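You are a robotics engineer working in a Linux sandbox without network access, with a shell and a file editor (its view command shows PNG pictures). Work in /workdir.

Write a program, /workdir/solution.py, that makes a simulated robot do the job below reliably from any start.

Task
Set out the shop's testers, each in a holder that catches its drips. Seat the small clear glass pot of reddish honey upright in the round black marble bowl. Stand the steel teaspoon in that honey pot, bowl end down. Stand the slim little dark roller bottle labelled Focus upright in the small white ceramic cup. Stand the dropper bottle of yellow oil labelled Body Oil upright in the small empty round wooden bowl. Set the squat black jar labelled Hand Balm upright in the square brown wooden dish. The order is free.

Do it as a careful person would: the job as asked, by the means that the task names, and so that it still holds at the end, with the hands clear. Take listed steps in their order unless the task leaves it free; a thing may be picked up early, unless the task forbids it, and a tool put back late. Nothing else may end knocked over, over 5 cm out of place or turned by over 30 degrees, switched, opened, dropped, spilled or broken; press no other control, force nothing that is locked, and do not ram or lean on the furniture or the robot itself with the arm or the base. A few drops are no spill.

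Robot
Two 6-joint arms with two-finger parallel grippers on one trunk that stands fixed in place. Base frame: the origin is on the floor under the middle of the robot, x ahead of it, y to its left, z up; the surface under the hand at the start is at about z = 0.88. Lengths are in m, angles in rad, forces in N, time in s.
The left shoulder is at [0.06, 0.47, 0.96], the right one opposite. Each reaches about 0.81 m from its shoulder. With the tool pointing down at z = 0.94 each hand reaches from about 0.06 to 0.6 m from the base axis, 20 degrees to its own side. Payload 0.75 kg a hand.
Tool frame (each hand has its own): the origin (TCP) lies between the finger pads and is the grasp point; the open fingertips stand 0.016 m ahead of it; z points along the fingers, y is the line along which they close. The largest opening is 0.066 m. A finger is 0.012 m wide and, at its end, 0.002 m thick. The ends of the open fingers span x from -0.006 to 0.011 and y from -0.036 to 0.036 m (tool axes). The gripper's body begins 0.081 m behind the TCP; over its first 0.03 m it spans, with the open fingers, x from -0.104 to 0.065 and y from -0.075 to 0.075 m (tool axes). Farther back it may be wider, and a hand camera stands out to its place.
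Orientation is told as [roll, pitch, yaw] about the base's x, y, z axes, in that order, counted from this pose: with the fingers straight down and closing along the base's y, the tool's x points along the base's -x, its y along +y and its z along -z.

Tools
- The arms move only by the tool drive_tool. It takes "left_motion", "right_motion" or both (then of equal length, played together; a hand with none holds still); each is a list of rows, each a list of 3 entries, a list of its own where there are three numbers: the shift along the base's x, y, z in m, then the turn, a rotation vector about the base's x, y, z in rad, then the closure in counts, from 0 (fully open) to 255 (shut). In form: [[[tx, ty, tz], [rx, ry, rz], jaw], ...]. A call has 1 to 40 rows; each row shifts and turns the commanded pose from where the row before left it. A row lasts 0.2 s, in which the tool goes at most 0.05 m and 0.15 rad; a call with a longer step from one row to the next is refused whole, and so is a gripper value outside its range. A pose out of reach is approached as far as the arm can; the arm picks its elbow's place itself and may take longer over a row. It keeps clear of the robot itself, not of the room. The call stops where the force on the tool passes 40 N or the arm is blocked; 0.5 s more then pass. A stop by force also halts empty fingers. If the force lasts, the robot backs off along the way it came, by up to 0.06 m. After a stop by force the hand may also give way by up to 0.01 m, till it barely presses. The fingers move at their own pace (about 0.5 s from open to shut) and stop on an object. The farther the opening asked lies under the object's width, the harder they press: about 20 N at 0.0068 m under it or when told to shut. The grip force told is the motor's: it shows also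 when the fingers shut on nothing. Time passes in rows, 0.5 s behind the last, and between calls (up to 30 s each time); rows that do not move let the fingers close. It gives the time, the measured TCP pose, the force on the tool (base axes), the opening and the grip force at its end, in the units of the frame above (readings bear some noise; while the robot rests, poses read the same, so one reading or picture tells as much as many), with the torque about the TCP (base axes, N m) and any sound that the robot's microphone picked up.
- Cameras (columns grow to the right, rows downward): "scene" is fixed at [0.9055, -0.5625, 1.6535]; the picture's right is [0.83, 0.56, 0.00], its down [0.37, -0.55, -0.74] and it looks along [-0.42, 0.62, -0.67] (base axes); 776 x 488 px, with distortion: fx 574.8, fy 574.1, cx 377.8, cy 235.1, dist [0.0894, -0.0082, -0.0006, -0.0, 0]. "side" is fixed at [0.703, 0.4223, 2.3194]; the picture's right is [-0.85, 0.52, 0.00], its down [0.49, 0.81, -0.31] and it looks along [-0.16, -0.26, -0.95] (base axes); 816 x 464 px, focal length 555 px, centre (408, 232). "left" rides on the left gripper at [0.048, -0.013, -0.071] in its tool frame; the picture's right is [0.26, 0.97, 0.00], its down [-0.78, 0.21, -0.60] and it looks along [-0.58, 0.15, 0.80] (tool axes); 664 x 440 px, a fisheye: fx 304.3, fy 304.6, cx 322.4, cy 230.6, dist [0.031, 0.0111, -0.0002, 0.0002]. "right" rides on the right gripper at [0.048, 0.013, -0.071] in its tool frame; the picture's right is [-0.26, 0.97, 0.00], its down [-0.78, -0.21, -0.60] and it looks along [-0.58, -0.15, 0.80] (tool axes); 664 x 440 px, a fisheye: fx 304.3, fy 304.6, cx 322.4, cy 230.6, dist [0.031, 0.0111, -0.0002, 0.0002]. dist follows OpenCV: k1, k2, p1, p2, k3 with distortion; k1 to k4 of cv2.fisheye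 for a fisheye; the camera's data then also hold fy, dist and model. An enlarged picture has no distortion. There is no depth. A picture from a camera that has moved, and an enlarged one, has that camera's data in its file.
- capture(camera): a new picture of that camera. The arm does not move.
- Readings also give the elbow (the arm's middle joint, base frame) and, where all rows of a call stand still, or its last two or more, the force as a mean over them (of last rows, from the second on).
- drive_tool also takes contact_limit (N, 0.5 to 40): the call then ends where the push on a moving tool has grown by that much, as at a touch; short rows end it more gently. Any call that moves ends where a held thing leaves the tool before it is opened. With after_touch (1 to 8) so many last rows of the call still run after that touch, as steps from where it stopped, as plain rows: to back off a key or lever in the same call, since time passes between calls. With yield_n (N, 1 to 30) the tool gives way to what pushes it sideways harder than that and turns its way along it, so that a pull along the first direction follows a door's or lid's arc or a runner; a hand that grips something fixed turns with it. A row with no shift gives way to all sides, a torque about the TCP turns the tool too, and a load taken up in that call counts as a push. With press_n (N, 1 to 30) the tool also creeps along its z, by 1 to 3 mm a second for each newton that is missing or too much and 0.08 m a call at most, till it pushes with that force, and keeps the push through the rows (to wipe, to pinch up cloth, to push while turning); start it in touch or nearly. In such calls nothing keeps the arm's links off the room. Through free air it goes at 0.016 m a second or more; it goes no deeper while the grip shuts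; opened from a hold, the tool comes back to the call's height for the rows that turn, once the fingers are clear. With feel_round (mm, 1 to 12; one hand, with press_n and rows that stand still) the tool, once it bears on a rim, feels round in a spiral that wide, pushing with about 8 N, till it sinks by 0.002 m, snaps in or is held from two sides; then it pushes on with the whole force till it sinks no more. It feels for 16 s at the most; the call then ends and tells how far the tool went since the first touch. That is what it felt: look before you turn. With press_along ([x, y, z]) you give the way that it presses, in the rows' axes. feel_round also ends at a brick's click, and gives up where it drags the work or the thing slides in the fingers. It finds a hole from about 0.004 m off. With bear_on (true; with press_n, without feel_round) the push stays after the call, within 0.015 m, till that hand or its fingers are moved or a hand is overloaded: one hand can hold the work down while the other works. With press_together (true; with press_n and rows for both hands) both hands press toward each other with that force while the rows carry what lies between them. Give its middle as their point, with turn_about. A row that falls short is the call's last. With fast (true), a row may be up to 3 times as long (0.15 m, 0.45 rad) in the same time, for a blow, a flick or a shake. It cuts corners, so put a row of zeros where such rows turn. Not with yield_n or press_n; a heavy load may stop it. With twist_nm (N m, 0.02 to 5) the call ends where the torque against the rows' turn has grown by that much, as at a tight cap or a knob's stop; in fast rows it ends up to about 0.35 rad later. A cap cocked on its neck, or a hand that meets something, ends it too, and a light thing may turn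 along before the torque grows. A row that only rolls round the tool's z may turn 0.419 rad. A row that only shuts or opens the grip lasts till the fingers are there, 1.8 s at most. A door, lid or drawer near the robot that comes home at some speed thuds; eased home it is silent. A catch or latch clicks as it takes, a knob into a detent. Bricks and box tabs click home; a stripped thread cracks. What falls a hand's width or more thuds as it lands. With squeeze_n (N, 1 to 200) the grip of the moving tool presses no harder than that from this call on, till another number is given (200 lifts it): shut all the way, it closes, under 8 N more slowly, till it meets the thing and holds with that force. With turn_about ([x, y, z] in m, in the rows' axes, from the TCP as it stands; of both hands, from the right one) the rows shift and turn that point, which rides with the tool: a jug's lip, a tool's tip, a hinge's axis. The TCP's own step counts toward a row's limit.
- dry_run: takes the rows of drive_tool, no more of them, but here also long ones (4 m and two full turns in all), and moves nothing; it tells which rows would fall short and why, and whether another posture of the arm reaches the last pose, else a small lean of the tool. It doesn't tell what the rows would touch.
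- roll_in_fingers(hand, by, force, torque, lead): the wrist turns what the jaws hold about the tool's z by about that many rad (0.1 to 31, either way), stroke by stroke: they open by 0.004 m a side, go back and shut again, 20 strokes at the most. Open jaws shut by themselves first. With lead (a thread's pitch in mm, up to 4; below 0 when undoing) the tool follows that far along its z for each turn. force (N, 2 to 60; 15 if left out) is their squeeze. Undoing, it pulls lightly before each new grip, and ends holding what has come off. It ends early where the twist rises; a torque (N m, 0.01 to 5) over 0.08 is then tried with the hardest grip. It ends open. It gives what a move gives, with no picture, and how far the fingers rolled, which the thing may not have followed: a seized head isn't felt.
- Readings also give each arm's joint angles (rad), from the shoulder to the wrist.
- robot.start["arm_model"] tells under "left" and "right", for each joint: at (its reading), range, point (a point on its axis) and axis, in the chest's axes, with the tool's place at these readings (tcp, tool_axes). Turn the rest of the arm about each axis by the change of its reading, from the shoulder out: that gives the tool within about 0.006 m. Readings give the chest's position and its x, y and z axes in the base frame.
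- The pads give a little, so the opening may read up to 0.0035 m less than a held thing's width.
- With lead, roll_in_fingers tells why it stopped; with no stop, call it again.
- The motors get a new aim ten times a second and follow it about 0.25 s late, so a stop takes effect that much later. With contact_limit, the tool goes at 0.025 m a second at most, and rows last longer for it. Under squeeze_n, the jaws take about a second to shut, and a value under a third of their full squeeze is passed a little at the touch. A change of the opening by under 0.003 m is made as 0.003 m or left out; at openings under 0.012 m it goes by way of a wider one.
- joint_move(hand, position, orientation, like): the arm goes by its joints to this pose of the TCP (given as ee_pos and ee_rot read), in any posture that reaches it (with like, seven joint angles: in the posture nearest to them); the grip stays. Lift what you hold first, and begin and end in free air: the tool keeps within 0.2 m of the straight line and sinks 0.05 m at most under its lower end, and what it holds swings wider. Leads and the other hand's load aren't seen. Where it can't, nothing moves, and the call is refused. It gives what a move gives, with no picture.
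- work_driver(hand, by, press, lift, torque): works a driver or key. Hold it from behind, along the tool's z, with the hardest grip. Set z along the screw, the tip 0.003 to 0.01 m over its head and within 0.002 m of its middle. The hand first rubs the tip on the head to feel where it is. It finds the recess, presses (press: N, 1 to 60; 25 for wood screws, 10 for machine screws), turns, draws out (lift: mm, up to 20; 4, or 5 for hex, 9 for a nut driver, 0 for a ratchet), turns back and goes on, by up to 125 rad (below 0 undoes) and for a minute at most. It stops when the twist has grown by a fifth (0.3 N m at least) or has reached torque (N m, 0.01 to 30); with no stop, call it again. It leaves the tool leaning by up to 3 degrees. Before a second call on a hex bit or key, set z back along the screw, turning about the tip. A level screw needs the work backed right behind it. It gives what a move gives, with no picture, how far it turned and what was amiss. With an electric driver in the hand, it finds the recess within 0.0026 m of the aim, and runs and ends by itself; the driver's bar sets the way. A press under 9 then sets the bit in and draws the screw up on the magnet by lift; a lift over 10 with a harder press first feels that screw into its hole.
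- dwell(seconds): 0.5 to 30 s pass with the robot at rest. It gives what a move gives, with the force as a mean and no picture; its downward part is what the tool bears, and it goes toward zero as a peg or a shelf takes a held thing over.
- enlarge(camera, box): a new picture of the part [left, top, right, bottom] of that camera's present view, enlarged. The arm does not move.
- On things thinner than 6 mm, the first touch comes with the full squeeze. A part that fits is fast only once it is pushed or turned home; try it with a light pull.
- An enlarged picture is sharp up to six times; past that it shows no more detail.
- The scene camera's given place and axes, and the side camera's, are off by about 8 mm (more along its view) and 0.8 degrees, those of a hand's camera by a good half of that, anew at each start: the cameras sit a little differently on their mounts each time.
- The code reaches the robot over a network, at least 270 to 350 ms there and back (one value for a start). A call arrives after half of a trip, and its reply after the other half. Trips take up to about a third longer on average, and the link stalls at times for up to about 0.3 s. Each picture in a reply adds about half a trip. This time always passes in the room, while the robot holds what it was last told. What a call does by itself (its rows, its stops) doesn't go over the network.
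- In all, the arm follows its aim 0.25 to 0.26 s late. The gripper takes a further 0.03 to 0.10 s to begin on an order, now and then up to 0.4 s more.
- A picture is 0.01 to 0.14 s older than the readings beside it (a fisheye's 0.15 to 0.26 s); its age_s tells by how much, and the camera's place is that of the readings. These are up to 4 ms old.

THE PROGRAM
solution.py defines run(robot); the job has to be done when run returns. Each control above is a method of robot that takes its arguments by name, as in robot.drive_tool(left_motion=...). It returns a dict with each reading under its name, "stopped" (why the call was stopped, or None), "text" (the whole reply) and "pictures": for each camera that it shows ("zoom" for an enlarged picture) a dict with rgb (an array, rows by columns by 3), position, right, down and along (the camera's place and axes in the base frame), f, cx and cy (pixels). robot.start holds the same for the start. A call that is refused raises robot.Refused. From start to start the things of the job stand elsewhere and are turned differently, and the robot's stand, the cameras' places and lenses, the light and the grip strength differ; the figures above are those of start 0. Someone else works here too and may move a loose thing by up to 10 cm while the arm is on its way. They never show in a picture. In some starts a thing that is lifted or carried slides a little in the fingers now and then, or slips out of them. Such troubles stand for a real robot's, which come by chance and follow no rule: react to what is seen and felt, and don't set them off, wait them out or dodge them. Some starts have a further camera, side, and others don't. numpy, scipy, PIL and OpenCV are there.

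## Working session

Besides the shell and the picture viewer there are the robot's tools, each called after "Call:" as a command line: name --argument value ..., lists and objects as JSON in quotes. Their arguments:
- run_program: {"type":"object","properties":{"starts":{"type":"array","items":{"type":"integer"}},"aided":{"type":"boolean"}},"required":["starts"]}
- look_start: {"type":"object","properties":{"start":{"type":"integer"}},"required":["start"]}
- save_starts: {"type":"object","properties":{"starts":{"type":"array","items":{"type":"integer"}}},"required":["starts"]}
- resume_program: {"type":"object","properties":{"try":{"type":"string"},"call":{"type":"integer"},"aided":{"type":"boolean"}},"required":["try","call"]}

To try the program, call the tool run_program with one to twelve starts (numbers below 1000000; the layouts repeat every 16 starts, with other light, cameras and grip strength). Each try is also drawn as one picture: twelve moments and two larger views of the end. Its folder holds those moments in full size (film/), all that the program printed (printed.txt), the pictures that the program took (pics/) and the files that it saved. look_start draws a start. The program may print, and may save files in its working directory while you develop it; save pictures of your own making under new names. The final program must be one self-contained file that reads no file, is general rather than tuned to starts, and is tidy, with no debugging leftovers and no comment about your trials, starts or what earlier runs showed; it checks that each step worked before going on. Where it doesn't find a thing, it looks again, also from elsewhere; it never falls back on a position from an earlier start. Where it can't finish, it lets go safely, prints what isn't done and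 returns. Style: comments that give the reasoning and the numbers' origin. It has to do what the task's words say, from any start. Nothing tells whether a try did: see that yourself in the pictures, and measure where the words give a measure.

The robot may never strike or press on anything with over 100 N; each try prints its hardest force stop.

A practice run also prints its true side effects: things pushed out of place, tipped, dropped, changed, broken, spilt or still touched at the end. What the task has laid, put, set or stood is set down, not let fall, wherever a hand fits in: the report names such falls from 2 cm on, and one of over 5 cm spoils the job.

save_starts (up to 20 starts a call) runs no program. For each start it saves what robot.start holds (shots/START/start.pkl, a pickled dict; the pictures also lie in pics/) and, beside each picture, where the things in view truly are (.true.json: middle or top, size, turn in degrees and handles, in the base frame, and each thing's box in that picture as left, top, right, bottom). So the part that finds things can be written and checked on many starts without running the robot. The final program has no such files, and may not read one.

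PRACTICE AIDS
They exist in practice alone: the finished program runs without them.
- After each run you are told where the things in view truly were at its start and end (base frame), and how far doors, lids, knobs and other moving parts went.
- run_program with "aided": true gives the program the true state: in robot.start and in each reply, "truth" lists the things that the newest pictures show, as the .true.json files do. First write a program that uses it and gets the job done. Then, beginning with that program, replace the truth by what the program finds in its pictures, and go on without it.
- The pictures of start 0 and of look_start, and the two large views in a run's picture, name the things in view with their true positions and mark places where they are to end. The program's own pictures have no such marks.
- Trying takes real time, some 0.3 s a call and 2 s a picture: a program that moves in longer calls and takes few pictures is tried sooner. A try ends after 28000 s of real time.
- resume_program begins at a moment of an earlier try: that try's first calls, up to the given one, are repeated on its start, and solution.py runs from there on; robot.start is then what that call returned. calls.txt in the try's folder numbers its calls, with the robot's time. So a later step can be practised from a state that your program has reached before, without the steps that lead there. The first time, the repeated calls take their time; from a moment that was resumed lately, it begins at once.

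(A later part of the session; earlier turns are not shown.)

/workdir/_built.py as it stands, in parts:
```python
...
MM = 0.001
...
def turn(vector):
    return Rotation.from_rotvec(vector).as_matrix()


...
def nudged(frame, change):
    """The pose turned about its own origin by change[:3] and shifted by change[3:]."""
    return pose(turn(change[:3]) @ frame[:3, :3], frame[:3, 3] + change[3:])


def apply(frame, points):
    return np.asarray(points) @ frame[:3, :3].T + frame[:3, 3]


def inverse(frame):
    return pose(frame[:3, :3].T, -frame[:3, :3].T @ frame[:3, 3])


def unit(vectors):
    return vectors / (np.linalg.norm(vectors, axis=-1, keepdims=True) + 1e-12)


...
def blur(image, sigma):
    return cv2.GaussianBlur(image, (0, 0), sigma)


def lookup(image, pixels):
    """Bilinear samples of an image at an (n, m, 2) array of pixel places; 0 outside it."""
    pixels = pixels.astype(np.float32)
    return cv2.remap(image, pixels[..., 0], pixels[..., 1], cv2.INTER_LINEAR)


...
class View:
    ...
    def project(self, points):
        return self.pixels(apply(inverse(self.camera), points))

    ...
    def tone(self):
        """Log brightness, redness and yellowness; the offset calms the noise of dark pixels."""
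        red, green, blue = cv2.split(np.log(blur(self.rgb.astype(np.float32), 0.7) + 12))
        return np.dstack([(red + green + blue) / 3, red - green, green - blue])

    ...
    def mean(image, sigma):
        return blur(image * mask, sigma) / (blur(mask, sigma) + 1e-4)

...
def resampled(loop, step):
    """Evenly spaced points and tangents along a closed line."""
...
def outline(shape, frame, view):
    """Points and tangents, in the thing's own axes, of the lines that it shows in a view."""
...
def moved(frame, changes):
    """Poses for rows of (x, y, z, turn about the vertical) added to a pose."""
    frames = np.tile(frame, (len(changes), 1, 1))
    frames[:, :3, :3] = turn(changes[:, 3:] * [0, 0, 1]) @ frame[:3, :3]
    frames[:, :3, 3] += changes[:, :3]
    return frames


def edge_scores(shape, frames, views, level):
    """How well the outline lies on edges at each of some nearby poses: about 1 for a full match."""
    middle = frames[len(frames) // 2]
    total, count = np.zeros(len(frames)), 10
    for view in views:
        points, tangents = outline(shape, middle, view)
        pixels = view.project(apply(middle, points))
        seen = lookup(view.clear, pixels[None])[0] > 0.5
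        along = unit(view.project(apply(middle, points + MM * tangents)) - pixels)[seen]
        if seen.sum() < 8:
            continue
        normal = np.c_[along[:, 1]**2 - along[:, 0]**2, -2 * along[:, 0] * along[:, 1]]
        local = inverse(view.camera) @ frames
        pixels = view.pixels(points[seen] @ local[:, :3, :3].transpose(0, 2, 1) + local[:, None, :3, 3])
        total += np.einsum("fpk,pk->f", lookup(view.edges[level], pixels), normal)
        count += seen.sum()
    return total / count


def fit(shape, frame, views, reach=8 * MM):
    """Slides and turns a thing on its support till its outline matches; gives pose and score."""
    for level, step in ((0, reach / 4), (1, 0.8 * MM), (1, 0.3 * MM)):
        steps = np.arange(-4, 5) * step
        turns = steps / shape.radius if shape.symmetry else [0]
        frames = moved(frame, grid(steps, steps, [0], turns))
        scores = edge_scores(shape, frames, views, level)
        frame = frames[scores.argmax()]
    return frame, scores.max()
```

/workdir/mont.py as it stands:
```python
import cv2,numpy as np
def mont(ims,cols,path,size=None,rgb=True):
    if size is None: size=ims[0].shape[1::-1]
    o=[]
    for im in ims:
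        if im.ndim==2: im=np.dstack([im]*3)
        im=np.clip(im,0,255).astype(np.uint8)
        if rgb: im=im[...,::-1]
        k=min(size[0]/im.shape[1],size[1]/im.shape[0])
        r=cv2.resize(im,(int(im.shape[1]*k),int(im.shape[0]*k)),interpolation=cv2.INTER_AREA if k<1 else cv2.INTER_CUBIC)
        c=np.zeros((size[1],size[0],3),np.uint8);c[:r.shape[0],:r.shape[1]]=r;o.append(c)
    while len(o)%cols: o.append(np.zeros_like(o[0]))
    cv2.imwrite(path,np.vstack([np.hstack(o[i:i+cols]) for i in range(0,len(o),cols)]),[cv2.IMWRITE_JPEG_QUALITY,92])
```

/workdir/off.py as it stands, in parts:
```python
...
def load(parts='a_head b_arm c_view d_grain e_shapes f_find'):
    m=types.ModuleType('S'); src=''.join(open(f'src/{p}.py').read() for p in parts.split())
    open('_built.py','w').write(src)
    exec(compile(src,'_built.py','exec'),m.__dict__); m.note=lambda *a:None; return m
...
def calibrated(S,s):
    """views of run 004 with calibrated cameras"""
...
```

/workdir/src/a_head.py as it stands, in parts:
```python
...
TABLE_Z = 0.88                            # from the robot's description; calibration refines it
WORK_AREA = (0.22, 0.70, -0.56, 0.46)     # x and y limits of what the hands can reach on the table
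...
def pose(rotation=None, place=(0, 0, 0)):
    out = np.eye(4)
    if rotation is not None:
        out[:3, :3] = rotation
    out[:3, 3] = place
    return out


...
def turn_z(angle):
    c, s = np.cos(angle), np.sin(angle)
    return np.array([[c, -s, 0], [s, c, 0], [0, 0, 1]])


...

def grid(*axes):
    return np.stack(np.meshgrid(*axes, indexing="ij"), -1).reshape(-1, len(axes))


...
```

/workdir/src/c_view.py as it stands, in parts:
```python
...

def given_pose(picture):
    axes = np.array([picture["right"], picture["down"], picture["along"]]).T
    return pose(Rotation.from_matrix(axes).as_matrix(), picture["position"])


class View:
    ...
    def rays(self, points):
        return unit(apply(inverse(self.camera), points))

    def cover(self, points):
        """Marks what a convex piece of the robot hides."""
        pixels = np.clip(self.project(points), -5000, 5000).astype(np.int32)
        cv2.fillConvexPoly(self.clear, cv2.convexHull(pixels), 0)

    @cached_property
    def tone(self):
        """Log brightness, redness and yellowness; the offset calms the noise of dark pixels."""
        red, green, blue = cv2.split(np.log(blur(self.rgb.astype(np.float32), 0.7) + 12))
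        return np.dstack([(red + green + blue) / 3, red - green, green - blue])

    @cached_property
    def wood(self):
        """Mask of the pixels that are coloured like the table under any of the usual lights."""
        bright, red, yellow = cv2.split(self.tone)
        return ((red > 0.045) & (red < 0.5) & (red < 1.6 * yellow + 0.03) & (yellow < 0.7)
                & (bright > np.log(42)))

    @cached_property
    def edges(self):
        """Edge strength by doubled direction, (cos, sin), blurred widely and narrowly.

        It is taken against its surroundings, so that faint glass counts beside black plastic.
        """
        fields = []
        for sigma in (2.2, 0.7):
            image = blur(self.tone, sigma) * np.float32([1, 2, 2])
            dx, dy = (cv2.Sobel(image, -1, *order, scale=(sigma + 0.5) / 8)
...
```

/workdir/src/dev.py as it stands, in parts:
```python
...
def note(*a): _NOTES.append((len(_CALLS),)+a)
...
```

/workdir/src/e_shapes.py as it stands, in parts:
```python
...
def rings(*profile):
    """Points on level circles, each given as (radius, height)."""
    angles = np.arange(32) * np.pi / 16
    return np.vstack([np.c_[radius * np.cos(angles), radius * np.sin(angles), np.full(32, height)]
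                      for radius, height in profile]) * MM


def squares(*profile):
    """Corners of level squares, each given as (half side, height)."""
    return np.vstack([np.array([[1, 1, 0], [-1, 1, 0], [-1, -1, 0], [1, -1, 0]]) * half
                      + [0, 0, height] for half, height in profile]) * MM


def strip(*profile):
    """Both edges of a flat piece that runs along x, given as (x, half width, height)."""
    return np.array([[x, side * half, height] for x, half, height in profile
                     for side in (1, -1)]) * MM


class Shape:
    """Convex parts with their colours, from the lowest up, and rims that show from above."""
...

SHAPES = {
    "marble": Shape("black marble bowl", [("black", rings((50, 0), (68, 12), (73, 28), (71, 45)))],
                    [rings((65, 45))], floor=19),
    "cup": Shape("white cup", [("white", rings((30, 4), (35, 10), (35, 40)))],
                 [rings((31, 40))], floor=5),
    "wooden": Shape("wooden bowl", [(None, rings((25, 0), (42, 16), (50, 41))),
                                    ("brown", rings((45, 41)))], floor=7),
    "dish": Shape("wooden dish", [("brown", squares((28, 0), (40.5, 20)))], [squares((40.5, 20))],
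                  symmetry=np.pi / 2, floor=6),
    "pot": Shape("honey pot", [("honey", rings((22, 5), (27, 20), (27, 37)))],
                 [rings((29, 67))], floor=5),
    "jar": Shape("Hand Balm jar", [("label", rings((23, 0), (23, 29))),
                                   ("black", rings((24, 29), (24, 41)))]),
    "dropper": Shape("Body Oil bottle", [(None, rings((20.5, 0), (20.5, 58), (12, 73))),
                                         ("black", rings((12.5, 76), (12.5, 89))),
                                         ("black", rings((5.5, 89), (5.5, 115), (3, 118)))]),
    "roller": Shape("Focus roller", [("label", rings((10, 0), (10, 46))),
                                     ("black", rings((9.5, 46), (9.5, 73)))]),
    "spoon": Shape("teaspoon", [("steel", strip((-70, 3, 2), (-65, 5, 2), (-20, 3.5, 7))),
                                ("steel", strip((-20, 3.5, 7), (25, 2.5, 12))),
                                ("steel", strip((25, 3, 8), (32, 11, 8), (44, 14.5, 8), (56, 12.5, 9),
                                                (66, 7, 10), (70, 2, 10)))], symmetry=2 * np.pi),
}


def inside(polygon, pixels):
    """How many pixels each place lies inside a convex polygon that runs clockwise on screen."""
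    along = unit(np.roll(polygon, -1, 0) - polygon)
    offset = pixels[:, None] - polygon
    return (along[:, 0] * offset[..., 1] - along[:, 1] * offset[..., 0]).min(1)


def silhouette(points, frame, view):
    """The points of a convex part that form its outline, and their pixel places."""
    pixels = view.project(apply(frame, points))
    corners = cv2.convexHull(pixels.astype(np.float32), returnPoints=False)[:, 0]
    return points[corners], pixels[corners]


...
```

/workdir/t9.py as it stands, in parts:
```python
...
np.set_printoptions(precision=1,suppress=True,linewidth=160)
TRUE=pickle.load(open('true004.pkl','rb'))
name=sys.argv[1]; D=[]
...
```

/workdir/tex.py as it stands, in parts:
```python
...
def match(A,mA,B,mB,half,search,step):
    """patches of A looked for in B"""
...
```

```bash
cd /workdir && python - <<'E'
s=open('src/e_shapes.py').read()
a=s.index('SHAPES = {'); b=s.index('def inside(')
s=s[:a]+'''SHAPES = {
    "marble": Shape("black marble bowl",
                    [("black", rings((65, 0), (73, 9), (76, 30), (73, 45)))],
                    [rings((66.5, 45)), rings((73, 45))], floor=19),
    "cup": Shape("white cup", [("white", rings((35, 8.5), (35.5, 40.5)))],
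                 [rings((31.5, 40))], floor=5),
    "wooden": Shape("wooden bowl", [(None, rings((30, 2), (41.5, 14), (50, 39))),
                                    ("brown", rings((45.5, 40.5)))], floor=7),
    "dish": Shape("wooden dish", [("brown", squares((29, 4), (43, 19.5)))], [squares((43, 19.5))],
                  symmetry=np.pi / 2, floor=6),
    "pot": Shape("honey pot", [(None, rings((24, 3), (28, 18), (31, 30), (28, 59))),
                               ("honey", rings((24, 5), (28.5, 22), (26.5, 35.5)))],
                 [rings((26.5, 35.5)), rings((27, 66))], floor=5),
    "jar": Shape("Hand Balm jar", [("black", rings((23.5, 3), (24, 31), (23, 40)))],
                 [rings((23, 40))]),
    "dropper": Shape("Body Oil bottle", [("oil", rings((20.5, 4), (20, 57), (12, 70))),
                                         ("black", rings((12, 76.5), (11.5, 89))),
                                         ("black", rings((5.5, 89), (5.5, 114), (3, 118)))]),
    "roller": Shape("Focus roller", [("grey", rings((10.3, 2), (10, 43))),
                                     ("black", rings((9.3, 43), (9.2, 72)))], [rings((9, 72))]),
    "spoon": Shape("teaspoon", [("steel", strip((-69, 3, 1), (-60, 5, 1), (-20, 3.5, 7))),
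                                ("steel", strip((-20, 3.5, 7), (10, 2.5, 13), (24, 2.5, 12))),
                                ("steel", strip((24, 2.5, 12), (32, 11.5, 10.5), (44, 15, 9),
                                                (56, 13.5, 9), (65, 9, 11), (70, 2, 11)))],
                   symmetry=2 * np.pi),
}


'''+s[b:]
open('src/e_shapes.py','w').write(s)
E
cat > t7.py <<'E'
from off import *
S=load(); globals().update({k:v for k,v in S.__dict__.items() if k[0]!='_'})
np.set_printoptions(precision=1,suppress=True,linewidth=160)
TRUE=pickle.load(open('true004.pkl','rb')); E={}; COL={}
for s in (1,3,4,6,10,13):
    V,arms=calibrated(S,s); V=[v for v in V if v.tag!='wide']
    for name,sh in SHAPES.items():
        fr=TRUE[s,name]
        for k in ('all','scene','side','left','right'):
            g,sc=fit(sh,nudged(fr,np.r_[0,0,0.05,.003,-.004,0]),[v for v in V if v.name==k or k=='all']); E.setdefault((name,k),[]).append((np.linalg.norm((g-fr)[:2,3])/MM,sc))
        for v in V:
            ref=np.median(v.tone[v.wood],0)
            for i,(c,pts) in enumerate(sh.parts):
                _,poly=silhouette(pts,fr,v); m=poly.mean(0); u=np.vstack([m+(poly-m)*k for k in(.3,.55,.8)])
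                for _,p2 in sh.parts[i+1:]: u=u[inside(silhouette(p2,fr,v)[1],u)<0]
                if len(u)==0 or lookup(v.clear,u[None]).min()<1: continue
                COL.setdefault((name,i,c),[]).append(lookup(v.tone,u[None])[0]-ref)
            u=v.project(fr[:3,3]+rings((sh.radius/MM+25,0))); u=u[lookup(v.clear,u[None])[0]>.99]
            if len(u): COL.setdefault(('table',0,''),[]).append(lookup(v.tone,u[None])[0]-ref)
        
    print(s,{v.name:np.median(v.tone[v.wood],0).round(2).tolist() for v in V})
for name in SHAPES: print(name.ljust(8),*[f"{k} {np.array(E[name,k])[:,0]} {np.array(E[name,k])[:,1].min():.2f}" for k in ('all','scene','side')])
ims=[]
for k,c in COL.items():
    c=np.vstack(c); im=np.zeros((300,600,3))
    for off,(X,Y) in ((0,(c[:,1]*200+120,150-c[:,2]*200)),(300,((c[:,1]+c[:,2])*100+150,120-c[:,0]*80))):
        h=np.histogram2d(Y,X,300,[[0,300],[0,300]])[0]; h=blur(h,1.5); im[:,off:off+300]=(255*np.sqrt(h/h.max()))[...,None]
    im[150,:300,1]=im[:,120,1]=im[120,300:,1]=im[:,450,1]=160
    for t in range(0,600,20): im[148:153,t if t<300 else 0,0]=255; im[(t+10)%300,118:123,0]=255
    im=im.astype(np.uint8);cv2.putText(im,str(k),(5,20),0,.7,(255,255,0),2); ims.append(im)
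mont(ims,4,'v/a.jpg',(480,240))
E
python t7.py
```

```text
1 {'scene': [4.710000038146973, 0.23000000417232513, 0.3400000035762787], 'side': [4.75, 0.23999999463558197, 0.3199999928474426], 'left': [4.730000019073486, 0.27000001072883606, 0.3199999928474426], 'right': [4.579999923706055, 0.25, 0.2800000011920929]}
3 {'scene': [4.829999923706055, 0.2199999988079071, 0.2800000011920929], 'side': [4.78000020980835, 0.25, 0.3199999928474426], 'left': [4.739999771118164, 0.2800000011920929, 0.30000001192092896], 'right': [4.480000019073486, 0.23000000417232513, 0.2800000011920929]}
4 {'scene': [4.710000038146973, 0.25999999046325684, 0.3499999940395355], 'side': [4.860000133514404, 0.27000001072883606, 0.3199999928474426], 'left': [4.590000152587891, 0.23999999463558197, 0.3199999928474426], 'right': [4.53000020980835, 0.2199999988079071, 0.2800000011920929]}
6 {'scene': [4.820000171661377, 0.18000000715255737, 0.20999999344348907], 'side': [4.760000228881836, 0.25, 0.3199999928474426], 'left': [4.699999809265137, 0.2800000011920929, 0.33000001311302185], 'right': [4.739999771118164, 0.20999999344348907, 0.2800000011920929]}
10 {'scene': [4.960000038146973, 0.1599999964237213, 0.1899999976158142], 'side': [4.889999866485596, 0.27000001072883606, 0.3400000035762787], 'left': [4.760000228881836, 0.25999999046325684, 0.33000001311302185], 'right': [4.730000019073486, 0.23000000417232513, 0.2800000011920929]}
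13 {'scene': [4.829999923706055, 0.14000000059604645, 0.20999999344348907], 'side': [4.940000057220459, 0.25, 0.30000001192092896], 'left': [4.619999885559082, 0.27000001072883606, 0.3199999928474426], 'right': [4.5, 0.25, 0.25]}
marble   all [0.9 0.5 0.5 0.2 0.5 0.5] 1.10 scene [0.9 0.9 0.5 0.2 0.9 0.7] 1.13 side [0.9 0.5 0.5 0.2 0.7 0.4] 1.21
cup      all [0.4 0.4 0.4 0.4 0.2 0.4] 1.32 scene [0.6 0.4 0.4 0.5 0.4 0.7] 1.37 side [0.4 0.1 0.4 0.3 0.3 0.1] 1.36
wooden   all [0.6 0.2 0.1 0.5 0.4 0.2] 1.12 scene [0.6 1.  0.1 0.8 0.9 0.8] 1.16 side [0.4 0.1 0.4 1.1 0.6 0.4] 1.11
dish     all [0.2 0.5 0.7 0.5 0.4 0.5] 0.85 scene [0.1 0.5 1.4 0.5 0.6 0.5] 0.79 side [0.6 0.5 0.9 0.9 0.4 0.4] 0.89
pot      all [0.1 0.2 0.3 0.5 0.5 0.2] 0.68 scene [0.6 0.6 0.8 0.8 1.1 0.4] 0.68 side [0.1 0.2 0.2 0.9 0.7 0.2] 0.81
jar      all [0.4 0.3 0.1 0.5 0.4 0.3] 1.04 scene [0.4 0.8 0.5 1.1 0.8 0.7] 1.03 side [0.6 0.9 0.4 0.5 0.4 0.5] 0.98
dropper  all [0.4 0.4 0.4 0.2 0.4 0.2] 0.90 scene [0.5 0.5 0.2 0.2 0.2 0.4] 0.88 side [0.2 0.5 0.7 0.4 0.4 0.3] 0.79
roller   all [0.2 0.4 0.4 0.5 0.2 0.4] 1.13 scene [0.4 0.6 0.8 0.7 0.2 0.9] 1.07 side [1.  0.4 0.6 0.5 0.2 0.1] 1.00
spoon    all [0.4 1.6 0.2 0.8 0.6 0.2] 1.11 scene [0.5 0.9 0.6 0.3 1.2 1.2] 0.85 side [0.4 1.2 0.2 0.8 0.9 0.4] 1.15
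```

View /workdir/v/a.jpg

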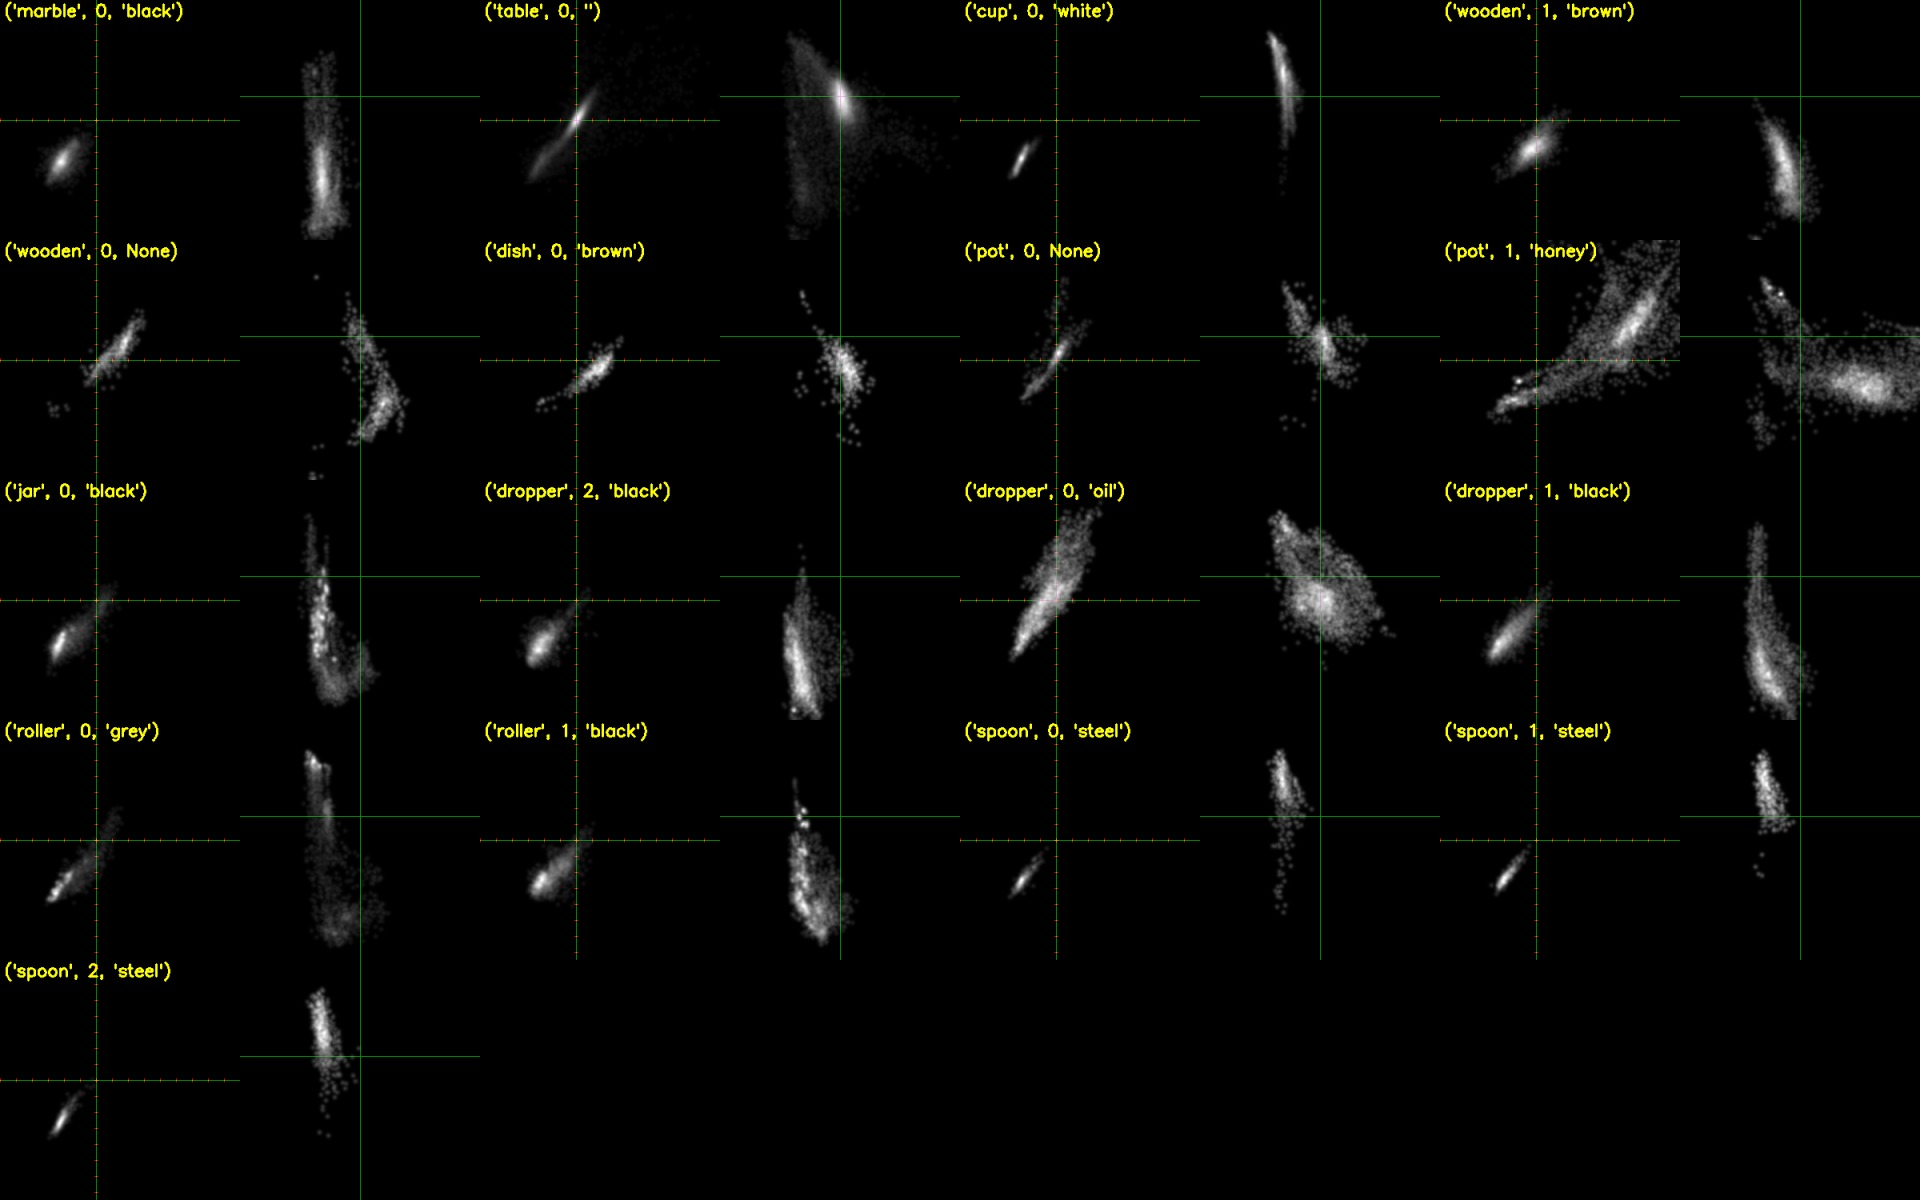

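```bash
cd /workdir && python - <<'E'
s=open('src/c_view.py').read()
s=s.replace('''    @cached_property
    def edges(self):''','''    @cached_property
    def colours(self):
        """Maps, 0 to 1, of the things' colours, which are judged against the wood's own."""
        wood = np.median(self.tone[self.wood], 0) if self.wood.mean() > 0.02 else USUAL_WOOD
        bright, red, yellow = cv2.split(self.tone - np.float32(wood))
        dark, grey = ramp(bright, -0.6, -0.9), ramp(red + yellow, -0.12, -0.28)
        honey = ramp(red, 0.15, 0.3)
        # Shade and sheen change the wood's redness by 0.62 of its yellowness; brown is redder.
        brown = ramp(red - 0.62 * yellow, 0.025, 0.07) * ramp(bright, 0, -0.25) * (1 - honey)
        return {"black": np.maximum(dark, grey * ramp(bright, 0.2, -0.2)),
                "white": grey * ramp(bright, -0.4, 0), "grey": np.maximum(dark, grey),
                "honey": honey, "brown": brown}

    @cached_property
    def edges(self):''')
s=s.replace('''def given_pose(picture):''','''USUAL_WOOD = (4.75, 0.24, 0.30)           # the table's tone, for pictures that show none of it


def given_pose(picture):''')
open('src/c_view.py','w').write(s)
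s=open('src/a_head.py').read()
s=s.replace('''def grid(*axes):''','''def ramp(values, zero, one):
    return np.clip((values - zero) / (one - zero), 0, 1)


def grid(*axes):''')
open('src/a_head.py','w').write(s)
s=open('src/e_shapes.py').read()
s=s.replace('"steel"','"white"').replace('("oil", ','(None, ')
s=s.replace('''                 [rings((26.5, 35.5)), rings((27, 66))], floor=5),''','''                 [rings((26.5, 35.5)), rings((27, 66))], floor=5),''')
open('src/e_shapes.py','w').write(s)
E
cat >> src/f_find.py <<'E'
CELL = 2 * MM
CELLS_X, CELLS_Y = np.arange(*WORK_AREA[:2], CELL), np.arange(*WORK_AREA[2:], CELL)


def level_slice(views, colour, height):
    """How much the views agree on seeing a colour at each cell of a level plane."""
    points = grid(CELLS_X, CELLS_Y, [TABLE_Z + height]).reshape(len(CELLS_X), len(CELLS_Y), 3)
    total, weight = 0, 0.01
    for view in views:
        pixels = view.project(points)
        clear = lookup(view.clear, pixels)
        total, weight = total + clear * lookup(view.colours[colour], pixels), weight + clear
    return total / weight


def blob_filter(points):
    """A filter for a part's footprint, which counts the 8 mm round it against it."""
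    half = int(np.abs(points[:, :2]).max() / CELL) + 6
    inner = np.zeros((2 * half + 1,) * 2, np.float32)
    corners = cv2.convexHull(np.round(points[:, 1::-1] / CELL + half).astype(np.int32))
    cv2.fillConvexPoly(inner, corners, 1)
    outer = cv2.dilate(inner, cv2.getStructuringElement(cv2.MORPH_ELLIPSE, (9, 9))) - inner
    return inner / inner.sum() - outer / outer.sum()


def candidates(shape, views, count=8):
    """The poses on the table at which a thing's colours stand out most, with how much they do."""
    parts = [(level_slice(views, colour, points[:, 2].mean()), points)
             for colour, points in shape.parts if colour]
    yaws = np.arange(0, shape.symmetry or 1e-3, 6 * MM / shape.radius)
    best, best_yaw = np.zeros_like(parts[0][0]), np.zeros_like(parts[0][0])
    for yaw in yaws:
        response = np.mean([cv2.filter2D(layer, -1, blob_filter(points @ turn_z(yaw).T))
                            for layer, points in parts], 0)
        best_yaw[response > best] = yaw
        best = np.maximum(best, response)
    found = []
    for _ in range(count):
        i, j = np.unravel_index(best.argmax(), best.shape)
        found.append((pose(turn_z(best_yaw[i, j]), [CELLS_X[i], CELLS_Y[j], TABLE_Z]), best[i, j]))
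        cv2.circle(best, (int(j), int(i)), 6, 0, -1)
    return found


E
cat > t10.py <<'E'
from off import *
S=load(); globals().update({k:v for k,v in S.__dict__.items() if k[0]!='_'})
np.set_printoptions(precision=2,suppress=True,linewidth=160)
TRUE=pickle.load(open('true004.pkl','rb')); R={}
for s in (1,3,4,6,10,13):
    V,arms=calibrated(S,s); V=[v for v in V if v.tag=='tile' and v.name in sys.argv[1:]]; t0=time.time()
    for name,sh in SHAPES.items():
        good=None;bad=[]
        for i,(fr,c) in enumerate(candidates(sh,V)):
            g,sc=fit(sh,fr,V); e=np.linalg.norm((g-TRUE[s,name])[:2,3])/MM
            if name=='spoon': e+=abs((g-TRUE[s,name])[:2,0]).max()*20
            if e<4: good=good or (i,c,sc)
            else: bad.append((c*sc,c,sc,g[:2,3]))
        b=max(bad,key=lambda b:b[0])
        R.setdefault(name,[]).append((f'#{good[0]} {good[1]:.2f} {good[2]:.2f}' if good else 'MISS        ')+f' /{b[1]:.2f} {b[2]:.2f} {b[3]}')
    print(time.time()-t0)
for n,r in R.items(): print(n); print(*['   '+x for x in r],sep='\n')
E
python t10.py scene
```

```text
2.0042264461517334
1.9855213165283203
2.1518914699554443
2.2210230827331543
2.1701416969299316
2.0890841484069824
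marble
   #0 0.55 1.15 /0.52 0.57 [0.62 0.12]
   #1 0.59 1.14 /0.60 0.57 [ 0.71 -0.26]
   MISS         /0.51 0.40 [0.51 0.07]
   #1 0.55 1.28 /0.62 0.67 [ 0.71 -0.2 ]
   MISS         /0.47 0.50 [0.5  0.03]
   #0 0.59 1.41 /0.58 0.60 [ 0.71 -0.21]
cup
   #1 0.59 1.14 /0.60 0.70 [ 0.57 -0.07]
   #0 0.59 1.39 /0.39 0.83 [ 0.46 -0.22]
   MISS         /0.62 0.48 [ 0.42 -0.13]
   #2 0.48 1.52 /0.50 0.51 [ 0.46 -0.17]
   #0 0.52 1.48 /0.47 0.50 [ 0.47 -0.14]
   #0 0.58 1.47 /0.47 0.61 [ 0.52 -0.16]
wooden
   #0 0.87 1.21 /0.56 0.27 [ 0.42 -0.2 ]
   #0 0.71 1.16 /0.47 0.31 [ 0.49 -0.32]
   #0 0.77 1.23 /0.58 0.41 [ 0.71 -0.09]
   #0 0.67 1.15 /0.51 0.36 [ 0.41 -0.4 ]
   #0 0.70 1.18 /0.48 0.29 [ 0.48 -0.28]
   #0 0.81 1.16 /0.51 0.32 [ 0.48 -0.29]
dish
   #1 0.67 0.92 /0.51 0.66 [ 0.42 -0.23]
   #0 0.65 1.03 /0.58 1.20 [ 0.65 -0.48]
   MISS         /0.46 0.87 [ 0.69 -0.57]
   #0 0.58 0.88 /0.55 0.52 [0.41 0.28]
   #2 0.54 0.85 /0.63 0.46 [0.45 0.26]
   #1 0.55 1.07 /0.69 0.53 [0.43 0.27]
pot
   #0 0.63 0.79 /0.31 0.46 [0.42 0.15]
   #0 0.68 0.87 /0.39 0.55 [ 0.33 -0.02]
   #0 0.60 0.52 /0.29 0.54 [0.36 0.01]
   #0 0.66 0.81 /0.36 0.40 [0.34 0.06]
   #0 0.60 0.84 /0.43 0.53 [0.3  0.13]
   #0 0.65 0.85 /0.37 0.44 [0.31 0.04]
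jar
   #1 0.46 0.65 /0.38 0.72 [0.41 0.14]
   #0 0.67 1.19 /0.61 0.28 [ 0.32 -0.28]
   MISS         /0.69 1.14 [0.67 0.33]
   #0 0.65 1.24 /0.56 0.69 [0.61 0.23]
   #0 0.66 1.21 /0.62 0.61 [0.31 0.1 ]
   #0 0.69 1.27 /0.46 0.68 [0.62 0.22]
dropper
   #1 0.55 1.21 /0.40 0.39 [ 0.37 -0.42]
   #5 0.42 0.88 /0.48 0.32 [ 0.71 -0.36]
   #0 0.56 1.10 /0.40 0.24 [ 0.69 -0.39]
   #0 0.65 1.02 /0.53 0.55 [ 0.69 -0.47]
   #0 0.63 0.96 /0.41 0.29 [0.25 0.34]
   #0 0.62 1.02 /0.52 0.19 [ 0.34 -0.14]
roller
   #0 0.60 1.21 /0.41 0.45 [0.45 0.2 ]
   #0 0.62 1.09 /0.46 0.63 [ 0.67 -0.43]
   #2 0.40 1.27 /0.52 0.84 [ 0.34 -0.1 ]
   #0 0.56 1.26 /0.35 0.51 [0.68 0.41]
   #0 0.58 1.27 /0.52 0.38 [0.34 0.23]
   #0 0.58 1.13 /0.43 0.38 [0.32 0.15]
spoon
   #0 0.62 1.18 /0.39 0.87 [ 0.37 -0.  ]
   #0 0.70 1.09 /0.56 0.58 [ 0.38 -0.55]
   #0 0.56 1.00 /0.41 0.87 [ 0.27 -0.04]
   #0 0.65 1.05 /0.36 0.59 [0.27 0.05]
   #0 0.59 1.11 /0.42 0.75 [ 0.25 -0.12]
   #0 0.58 0.87 /0.36 0.76 [0.58 0.28]
```

```bash
cd /workdir && python - <<'E'
s=open('src/c_view.py').read()
s=s.replace('''                "honey": honey, "brown": brown}''','''                "honey": honey, "brown": brown,
                "table": (1 - dark) * (1 - honey) * ramp(red + yellow, -0.24, -0.12)}''')
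open('src/c_view.py','w').write(s)
E
cat > src/f_find.py <<'E'
# ---------------------------------------------------------------------------------------------
# Finding and measuring things
# ---------------------------------------------------------------------------------------------

CELL = 2 * MM
CELLS = grid(np.arange(*WORK_AREA[:2], CELL), np.arange(*WORK_AREA[2:], CELL), [TABLE_Z]).reshape(
    round((WORK_AREA[1] - WORK_AREA[0]) / CELL), -1, 3)


def moved(frame, changes):
    """Poses for rows of (x, y, z, turn about the vertical) added to a pose."""
    frames = np.tile(frame, (len(changes), 1, 1))
    frames[:, :3, :3] = turn(changes[:, 3:] * [0, 0, 1]) @ frame[:3, :3]
    frames[:, :3, 3] += changes[:, :3]
    return frames


def edge_scores(shape, frames, views, level):
    """How well the outline lies on edges at each of some nearby poses: about 1 for a full match."""
    middle = frames[len(frames) // 2]
    total, count = np.zeros(len(frames)), 10
    for view in views:
        if view.share_seen(apply(middle, shape.points)) < 0.15:
            continue
        points, tangents = outline(shape, middle, view)
        pixels = view.project(apply(middle, points))
        seen = lookup(view.clear, pixels[None])[0] > 0.5
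        along = unit(view.project(apply(middle, points + MM * tangents)) - pixels)[seen]
        if seen.sum() < 8:
            continue
        normal = np.c_[along[:, 1]**2 - along[:, 0]**2, -2 * along[:, 0] * along[:, 1]]
        local = (inverse(view.camera) @ frames)[:, :3].transpose(0, 2, 1)
        pixels = view.pixels(points[seen] @ local[:, :3] + local[:, 3:])
        total += np.einsum("fpk,pk->f", lookup(view.edges[level], pixels), normal)
        count += seen.sum()
    return total / count


def fit(shape, frame, views, reach=8 * MM):
    """Slides and turns a thing on its support till its outline matches; gives pose and score."""
    for level, step, count in ((0, 2 * MM, round(reach / (2 * MM))), (1, 0.8 * MM, 4),
                               (1, 0.3 * MM, 3)):
        steps = np.arange(-count, count + 1) * step
        turns = np.arange(-4, 5) * step / shape.radius if shape.symmetry else [0]
        frames = moved(frame, grid(steps, steps, [0], turns))
        scores = edge_scores(shape, frames, views, level)
        frame = frames[scores.argmax()]
    return frame, scores.max()


def colour_scores(shape, frame, views):
    """The share of a thing that has its own colours, and of its surroundings that is bare table."""
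    own, around = np.array([0, 1e-3]), np.array([0, 1e-3])
    for view in views:
        if view.share_seen(apply(frame, shape.points)) < 0.15:
            continue
        polygons = [silhouette(points, frame, view)[1] for _, points in shape.parts]
        for index, (colour, _) in enumerate(shape.parts):
            if colour:
                edge = resampled(polygons[index], 4)[0]
                pixels = np.vstack([edge + share * (edge.mean(0) - edge) for share in (0.25, 0.6)])
                for polygon in polygons[index + 1:]:
                    pixels = pixels[inside(polygon, pixels) < 0]
                own += view.tally(colour, pixels)
        edge, along = resampled(silhouette(shape.points, frame, view)[1], 4)
        margin = 8 * MM * view.picture["f"] / np.linalg.norm(view.camera[:3, 3] - frame[:3, 3])
        around += view.tally("table", edge + margin * along[:, ::-1] * [1, -1])
    return own[0] / own[1], around[0] / around[1]


def blob_filter(points, height, sight):
    """A filter for a part as it is seen against a level plane; its fringe counts against it."""
    flat = points[:, :2] - (points[:, 2:] - height) * sight[:2] / sight[2]
    half = int(np.abs(flat).max() / CELL) + 6
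    inner = np.zeros((2 * half + 1,) * 2, np.float32)
    corners = np.round(flat[:, ::-1] / CELL + half).astype(np.int32)
    cv2.fillConvexPoly(inner, cv2.convexHull(corners), 1)
    fringe = cv2.dilate(inner, cv2.getStructuringElement(cv2.MORPH_ELLIPSE, (9, 9))) - inner
    return inner / inner.sum() - fringe / fringe.sum()


def candidates(shape, views, allowed, count=8):
    """The poses on allowed cells of the table at which a thing's colours stand out most."""
    yaws = np.arange(0, shape.symmetry or 1e-3, 6 * MM / shape.radius)
    total, weight = np.zeros((len(yaws), *allowed.shape), np.float32), 0.3
    for view in views:
        for colour, points in shape.parts:
            height = points[:, 2].mean()
            pixels = view.project(CELLS + [0, 0, height])
            clear = lookup(view.clear, pixels)
            if colour is None or not clear[allowed].any():
                continue
            layer = lookup(view.colours[colour], pixels) * clear
            sight = np.mean(unit(CELLS[allowed & (clear > 0)] - view.camera[:3, 3]), 0)
            weight = weight + clear
            for response, yaw in zip(total, yaws):
                response += cv2.filter2D(layer, -1, blob_filter(points @ turn_z(yaw).T, height, sight))
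    best = np.float32(total.max(0) / weight * allowed)
    found = []
    while len(found) < count and best.max() > 0.1:
        i, j = np.unravel_index(best.argmax(), best.shape)
        found.append(pose(turn_z(yaws[total[:, i, j].argmax()]), CELLS[i, j]))
        cv2.circle(best, (int(j), int(i)), 7, 0, -1)
    return found


E
python - <<'E'
s=open('/workdir/src/c_view.py').read()
s=s.replace('''    @cached_property
    def tone(self):''','''    def share_seen(self, points):
        return lookup(self.clear, self.project(points)[None]).mean()

    def tally(self, colour, pixels):
        """How many of these pixels have a colour, and how many of them are seen at all."""
        if len(pixels) == 0:
            return 0, 0
        clear = lookup(self.clear, pixels[None])
        return np.sum(clear * lookup(self.colours[colour], pixels[None])), clear.sum()

    @cached_property
    def tone(self):''')
open('/workdir/src/c_view.py','w').write(s)
E
cat > t10.py <<'E'
from off import *
S=load(); globals().update({k:v for k,v in S.__dict__.items() if k[0]!='_'})
np.set_printoptions(precision=2,suppress=True,linewidth=160)
TRUE=pickle.load(open('true004.pkl','rb')); R={}
for s in (1,3,4,6,10,13):
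    V,arms=calibrated(S,s); V=[v for v in V if v.tag!='wide' and v.name in sys.argv[1:]]; t0=time.time()
    F=[v for v in V if not v.arm]
    for name,sh in SHAPES.items():
        good=None;bad=[]
        for i,fr in enumerate(candidates(sh,F,np.ones(CELLS.shape[:2],bool))):
            g,sc=fit(sh,fr,V,12*MM); e=np.linalg.norm((g-TRUE[s,name])[:2,3])/MM; c,w=colour_scores(sh,g,V)
            if name=='spoon': e+=abs((g-TRUE[s,name])[:2,0]).max()*20
            if e<4: good=good or (i,sc,c,w)
            elif e>20: bad.append((c*sc*w,sc,c,w,g[:2,3]))
        b=max(bad,key=lambda b:b[0])
        R.setdefault(name,[]).append((f'#{good[0]} {np.array(good[1:])}' if good else 'MISS        ')+f' /{np.array(b[1:4])} {b[4]}')
    print(round(time.time()-t0,1),end=' ')
for n,r in R.items(): print(n); print(*['   '+x.ljust(50)+y for x,y in zip(r[::2],r[1::2])],sep='\n')
E
python t10.py scene > o1 & python t10.py scene left right; wait; cat o1
```

```text
Traceback (most recent call last):
  File "/workdir/t10.py", line 15, in <module>
    b=max(bad,key=lambda b:b[0])
ValueError: max() iterable argument is empty
Traceback (most recent call last):
  File "/workdir/t10.py", line 15, in <module>
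    b=max(bad,key=lambda b:b[0])
ValueError: max() iterable argument is empty
```

```bash
cd /workdir && sed -i 's/good=None;bad=\[\]/good=None;bad=[(0,0,0,0,0)]/' t10.py; python t10.py scene > o1 & cd /workdir; python t10.py scene left right; wait; cat o1
```

```text
6.8 6.1 6.6 6.3 6.2 6.7 marble
   #0 [1.08 0.95 0.61] /[0.11 0.34 0.19] [0.27 0.37] MISS         /[0.08 0.77 0.3 ] [0.22 0.02]
   #2 [1.06 0.96 0.69] /[0.12 0.36 0.2 ] [0.71 0.39] #2 [1.18 0.96 0.7 ] /[0.58 0.51 0.47] [ 0.71 -0.2 ]
   #1 [1.17 0.92 0.72] /[0.59 0.53 0.4 ] [ 0.71 -0.15]#3 [1.19 0.96 0.69] /[0.54 0.48 0.53] [ 0.7  -0.21]
cup
   #0 [1.34 0.92 0.94] /[0.11 0.86 0.26] [0.31 0.4 ] #0 [1.45 0.91 0.86] /[0.37 0.55 0.19] [ 0.71 -0.32]
   #0 [1.38 0.94 0.91] /[0.19 0.83 0.38] [0.69 0.01] #0 [1.42 0.88 0.89] /[0.28 0.99 0.35] [ 0.44 -0.54]
   #0 [1.31 0.85 0.78] /[0.19 0.96 0.32] [0.7  0.02] #0 [1.29 0.89 0.89] /[0.17 0.94 0.39] [ 0.44 -0.54]
wooden
   #0 [1.12 0.8  0.69] /[0.18 0.76 0.83] [ 0.42 -0.2 ]#0 [1.19 0.85 0.67] /[0.16 0.77 0.68] [ 0.48 -0.34]
   #0 [1.11 0.85 0.66] /[0.13 0.58 0.93] [ 0.48 -0.31]#0 [1.13 0.82 0.64] /[0.24 0.78 0.73] [ 0.41 -0.39]
   #2 [1.15 0.84 0.67] /[0.19 0.69 0.81] [ 0.47 -0.28]#0 [1.15 0.86 0.69] /[0.15 0.69 0.84] [ 0.47 -0.29]
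dish
   #0 [0.84 0.85 0.73] /[0.3  0.67 0.6 ] [0.57 0.31] #0 [0.84 0.83 0.66] /[0.28 0.72 0.55] [0.42 0.16]
   #6 [0.83 0.84 0.77] /[0.21 0.72 0.65] [0.38 0.22] #0 [0.89 0.87 0.75] /[0.31 0.74 0.51] [0.42 0.28]
   #2 [0.81 0.8  0.78] /[0.3  0.75 0.5 ] [0.45 0.27] #1 [0.87 0.8  0.85] /[0.3  0.79 0.57] [0.44 0.27]
pot
   #0 [0.77 0.86 0.83] /[0 0 0] 0                    #0 [0.74 0.84 0.86] /[0 0 0] 0
   #0 [0.62 0.88 0.83] /[0 0 0] 0                    #0 [0.67 0.84 0.81] /[0 0 0] 0
   #0 [0.78 0.94 0.79] /[0 0 0] 0                    #0 [0.73 0.86 0.82] /[0 0 0] 0
jar
   #0 [1.11 0.95 0.84] /[0.19 0.92 0.19] [0.56 0.32] #0 [1.13 0.97 0.91] /[0.33 0.92 0.4 ] [0.42 0.19]
   #0 [1.02 0.97 0.85] /[0.22 0.91 0.36] [0.38 0.21] #1 [1.06 0.98 0.9 ] /[0.33 0.58 0.46] [0.61 0.24]
   #4 [1.14 0.99 0.96] /[0.56 0.29 0.8 ] [0.31 0.1 ] #2 [1.08 0.97 0.93] /[0.38 0.93 0.35] [0.46 0.27]
dropper
   #0 [0.94 0.98 0.74] /[0.1  0.19 0.74] [0.41 0.01] #5 [0.89 0.98 0.66] /[0.12 0.37 0.8 ] [ 0.36 -0.17]
   #1 [0.89 0.98 0.63] /[0.12 0.39 0.56] [ 0.38 -0.1 ]#0 [0.93 0.97 0.66] /[0.2  0.5  0.67] [ 0.7  -0.47]
   #0 [0.91 0.98 0.64] /[0.13 0.35 0.78] [ 0.34 -0.1 ]#1 [0.9  0.98 0.73] /[0.06 0.13 0.9 ] [ 0.37 -0.13]
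roller
   #0 [1.18 0.99 0.92] /[0.17 0.84 0.53] [ 0.4  -0.12]#0 [1.07 1.   0.91] /[0.08 0.39 0.51] [0.3  0.09]
   #0 [1.12 1.   0.82] /[0.19 0.86 0.54] [ 0.32 -0.22]#0 [1.16 1.   0.91] /[0.13 0.41 0.49] [ 0.69 -0.49]
   #1 [1.13 0.99 0.86] /[0.15 0.3  0.58] [0.26 0.07] #0 [1.09 1.   0.92] /[0.23 0.89 0.57] [ 0.32 -0.23]
spoon
   MISS         /[0.24 0.72 0.44] [0.34 0.4 ]        #0 [1.13 0.91 0.9 ] /[0.47 0.71 0.79] [ 0.29 -0.11]
   MISS         /[0.45 0.34 0.56] [0.64 0.39]        #3 [1.06 0.9  0.91] /[0.46 0.23 0.5 ] [ 0.65 -0.24]
   #4 [1.09 0.95 0.8 ] /[0.35 0.53 0.5 ] [0.25 0.12] MISS         /[0.22 0.5  0.55] [ 0.67 -0.29]
4.5 4.4 4.4 4.3 4.3 4.3 marble
   #0 [1.15 0.95 0.77] /[0 0 0] 0                    MISS         /[0.27 0.72 0.73] [0.22 0.3 ]
   #2 [1.13 0.98 0.86] /[0.26 0.43 0.26] [0.7  0.37] #2 [1.29 0.99 0.74] /[0.67 0.75 0.57] [ 0.71 -0.2 ]
   #1 [1.38 0.87 0.75] /[0.36 0.66 0.61] [ 0.71 -0.15]#3 [1.41 1.   0.76] /[0.85 0.71 0.75] [ 0.71 -0.21]
cup
   #0 [1.39 0.99 0.97] /[0.27 0.56 0.3 ] [0.31 0.4 ] #0 [1.43 0.92 0.98] /[0.38 0.27 0.27] [ 0.68 -0.22]
   #0 [1.54 1.   0.87] /[0.41 0.7  0.49] [0.71 0.02] #0 [1.52 0.8  0.84] /[0.26 0.87 0.5 ] [ 0.45 -0.54]
   #0 [1.47 0.77 0.69] /[0.32 0.82 0.5 ] [0.7  0.12] #0 [1.47 0.95 0.94] /[0.29 1.   0.3 ] [ 0.3  -0.53]
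wooden
   #0 [1.21 0.95 0.94] /[0.27 0.96 0.82] [ 0.42 -0.2 ]#0 [1.16 0.86 0.75] /[0.36 0.92 0.96] [ 0.5  -0.33]
   #0 [1.23 0.92 0.86] /[0.34 0.86 0.86] [ 0.69 -0.52]#0 [1.15 0.82 0.61] /[0.36 0.88 0.86] [ 0.41 -0.4 ]
   #2 [1.18 0.87 0.76] /[0.29 0.79 0.96] [ 0.48 -0.28]#0 [1.16 0.96 0.72] /[0.32 0.8  0.94] [ 0.47 -0.29]
dish
   #0 [0.92 0.96 0.67] /[0.47 0.94 0.83] [0.57 0.31] #0 [1.03 0.91 0.66] /[1.2  0.72 0.86] [ 0.65 -0.48]
   #6 [0.79 0.86 0.7 ] /[0.47 0.92 0.93] [0.37 0.22] #0 [1.14 0.83 0.68] /[0.51 0.83 0.59] [0.41 0.28]
   #2 [0.85 0.82 0.87] /[0.92 0.52 0.99] [ 0.7  -0.32]#1 [1.07 0.75 0.92] /[0.57 0.92 0.72] [0.43 0.27]
pot
   #0 [0.79 0.96 1.  ] /[0 0 0] 0                    #0 [0.87 0.99 0.96] /[0.35 0.71 0.98] [ 0.36 -0.03]
   #0 [0.69 0.99 0.95] /[0.36 0.47 0.98] [0.39 0.05] #0 [0.81 0.98 0.97] /[0.42 0.66 0.99] [0.37 0.02]
   #0 [0.84 0.98 0.97] /[0.35 0.55 0.99] [0.32 0.08] #0 [0.85 0.99 0.88] /[0 0 0] 0
jar
   #0 [1.02 0.97 0.86] /[0.44 0.99 0.45] [0.55 0.3 ] #0 [1.19 1.   0.89] /[0.41 0.99 0.56] [0.43 0.19]
   #0 [1.12 0.99 0.79] /[0.41 0.97 0.53] [0.37 0.23] #1 [1.24 1.   0.95] /[0.5  0.67 0.98] [ 0.7  -0.56]
   #4 [1.21 0.99 0.98] /[0.56 0.48 0.98] [0.31 0.1 ] #2 [1.27 1.   0.99] /[0.45 0.99 0.51] [0.45 0.28]
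dropper
   #0 [1.21 1.   0.92] /[0.17 0.84 1.  ] [0.43 0.01] #5 [0.89 0.99 0.9 ] /[0.18 0.93 0.96] [ 0.39 -0.17]
   #1 [1.1  1.   0.78] /[0.3  1.   0.44] [ 0.37 -0.1 ]#0 [1.02 0.99 0.98] /[0.55 1.   0.53] [ 0.69 -0.47]
   #0 [0.96 1.   1.  ] /[0.22 0.66 0.96] [ 0.35 -0.13]#1 [1.02 1.   1.  ] /[0.17 0.76 0.98] [ 0.37 -0.14]
roller
   #0 [1.22 1.   1.  ] /[0.45 0.81 0.87] [0.45 0.2 ] #0 [1.07 1.   1.  ] /[0.35 0.92 0.5 ] [0.24 0.39]
   #0 [1.27 1.   0.75] /[0.41 0.81 0.64] [ 0.33 -0.23]#0 [1.26 0.99 0.99] /[0.35 0.66 0.79] [0.31 0.16]
   #1 [1.27 1.   0.92] /[0.25 0.98 0.37] [0.24 0.1 ] #0 [1.13 1.   0.96] /[0.34 1.   0.6 ] [ 0.32 -0.22]
spoon
   MISS         /[0.31 0.99 0.46] [0.32 0.42]        #0 [1.05 0.9  0.93] /[0.66 0.81 0.82] [ 0.29 -0.11]
   MISS         /[1.04 0.95 0.46] [0.63 0.36]        #3 [1.07 0.9  0.88] /[0.55 0.54 0.59] [ 0.64 -0.24]
   #4 [1.15 0.93 0.8 ] /[0.44 0.91 0.54] [0.24 0.12] MISS         /[0.86 0.98 0.56] [ 0.68 -0.29]
```

```bash
cd /workdir && python - <<'E'
s=open('src/f_find.py').read()
s=s.replace('''            layer = lookup(view.colours[colour], pixels) * clear
''','''            layer = (lookup(view.colours[colour], pixels) - 0.5) * clear     # 0 where unseen
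''').replace('''            weight = weight + clear
''','''            weight = weight + blur(clear, shape.radius / CELL / 2)
''').replace('''                response += cv2.filter2D(layer, -1, blob_filter(points @ turn_z(yaw).T, height, sight))
''','''                kernel = blob_filter(points @ turn_z(yaw).T, height, sight)
                response += cv2.filter2D(layer, -1, kernel, borderType=cv2.BORDER_CONSTANT)
''').replace("np.float32), 0.3\n","np.float32), 0\n").replace("total.max(0) / weight * allowed","total.max(0) / np.maximum(weight, 1) * allowed")
s=s.replace("    found = []\n    while len","    note('best',best.copy())\n    found = []\n    while len")
open('src/f_find.py','w').write(s)
E
cat > t11.py <<'E'
from off import *
S=load(); globals().update({k:v for k,v in S.__dict__.items() if k[0]!='_'})
ims=[]; S.note=lambda t,b: ims.append(b*255)
for s in (1,3,4):
    V,arms=calibrated(S,s); F=[v for v in V if v.tag=='tile' and v.name=='scene']
    for n in ('marble','dish','spoon','jar'): candidates(SHAPES[n],F,np.ones(CELLS.shape[:2],bool))
mont(ims,4,'v/a.jpg')
E
python t11.py
```

```text
(no output)
```

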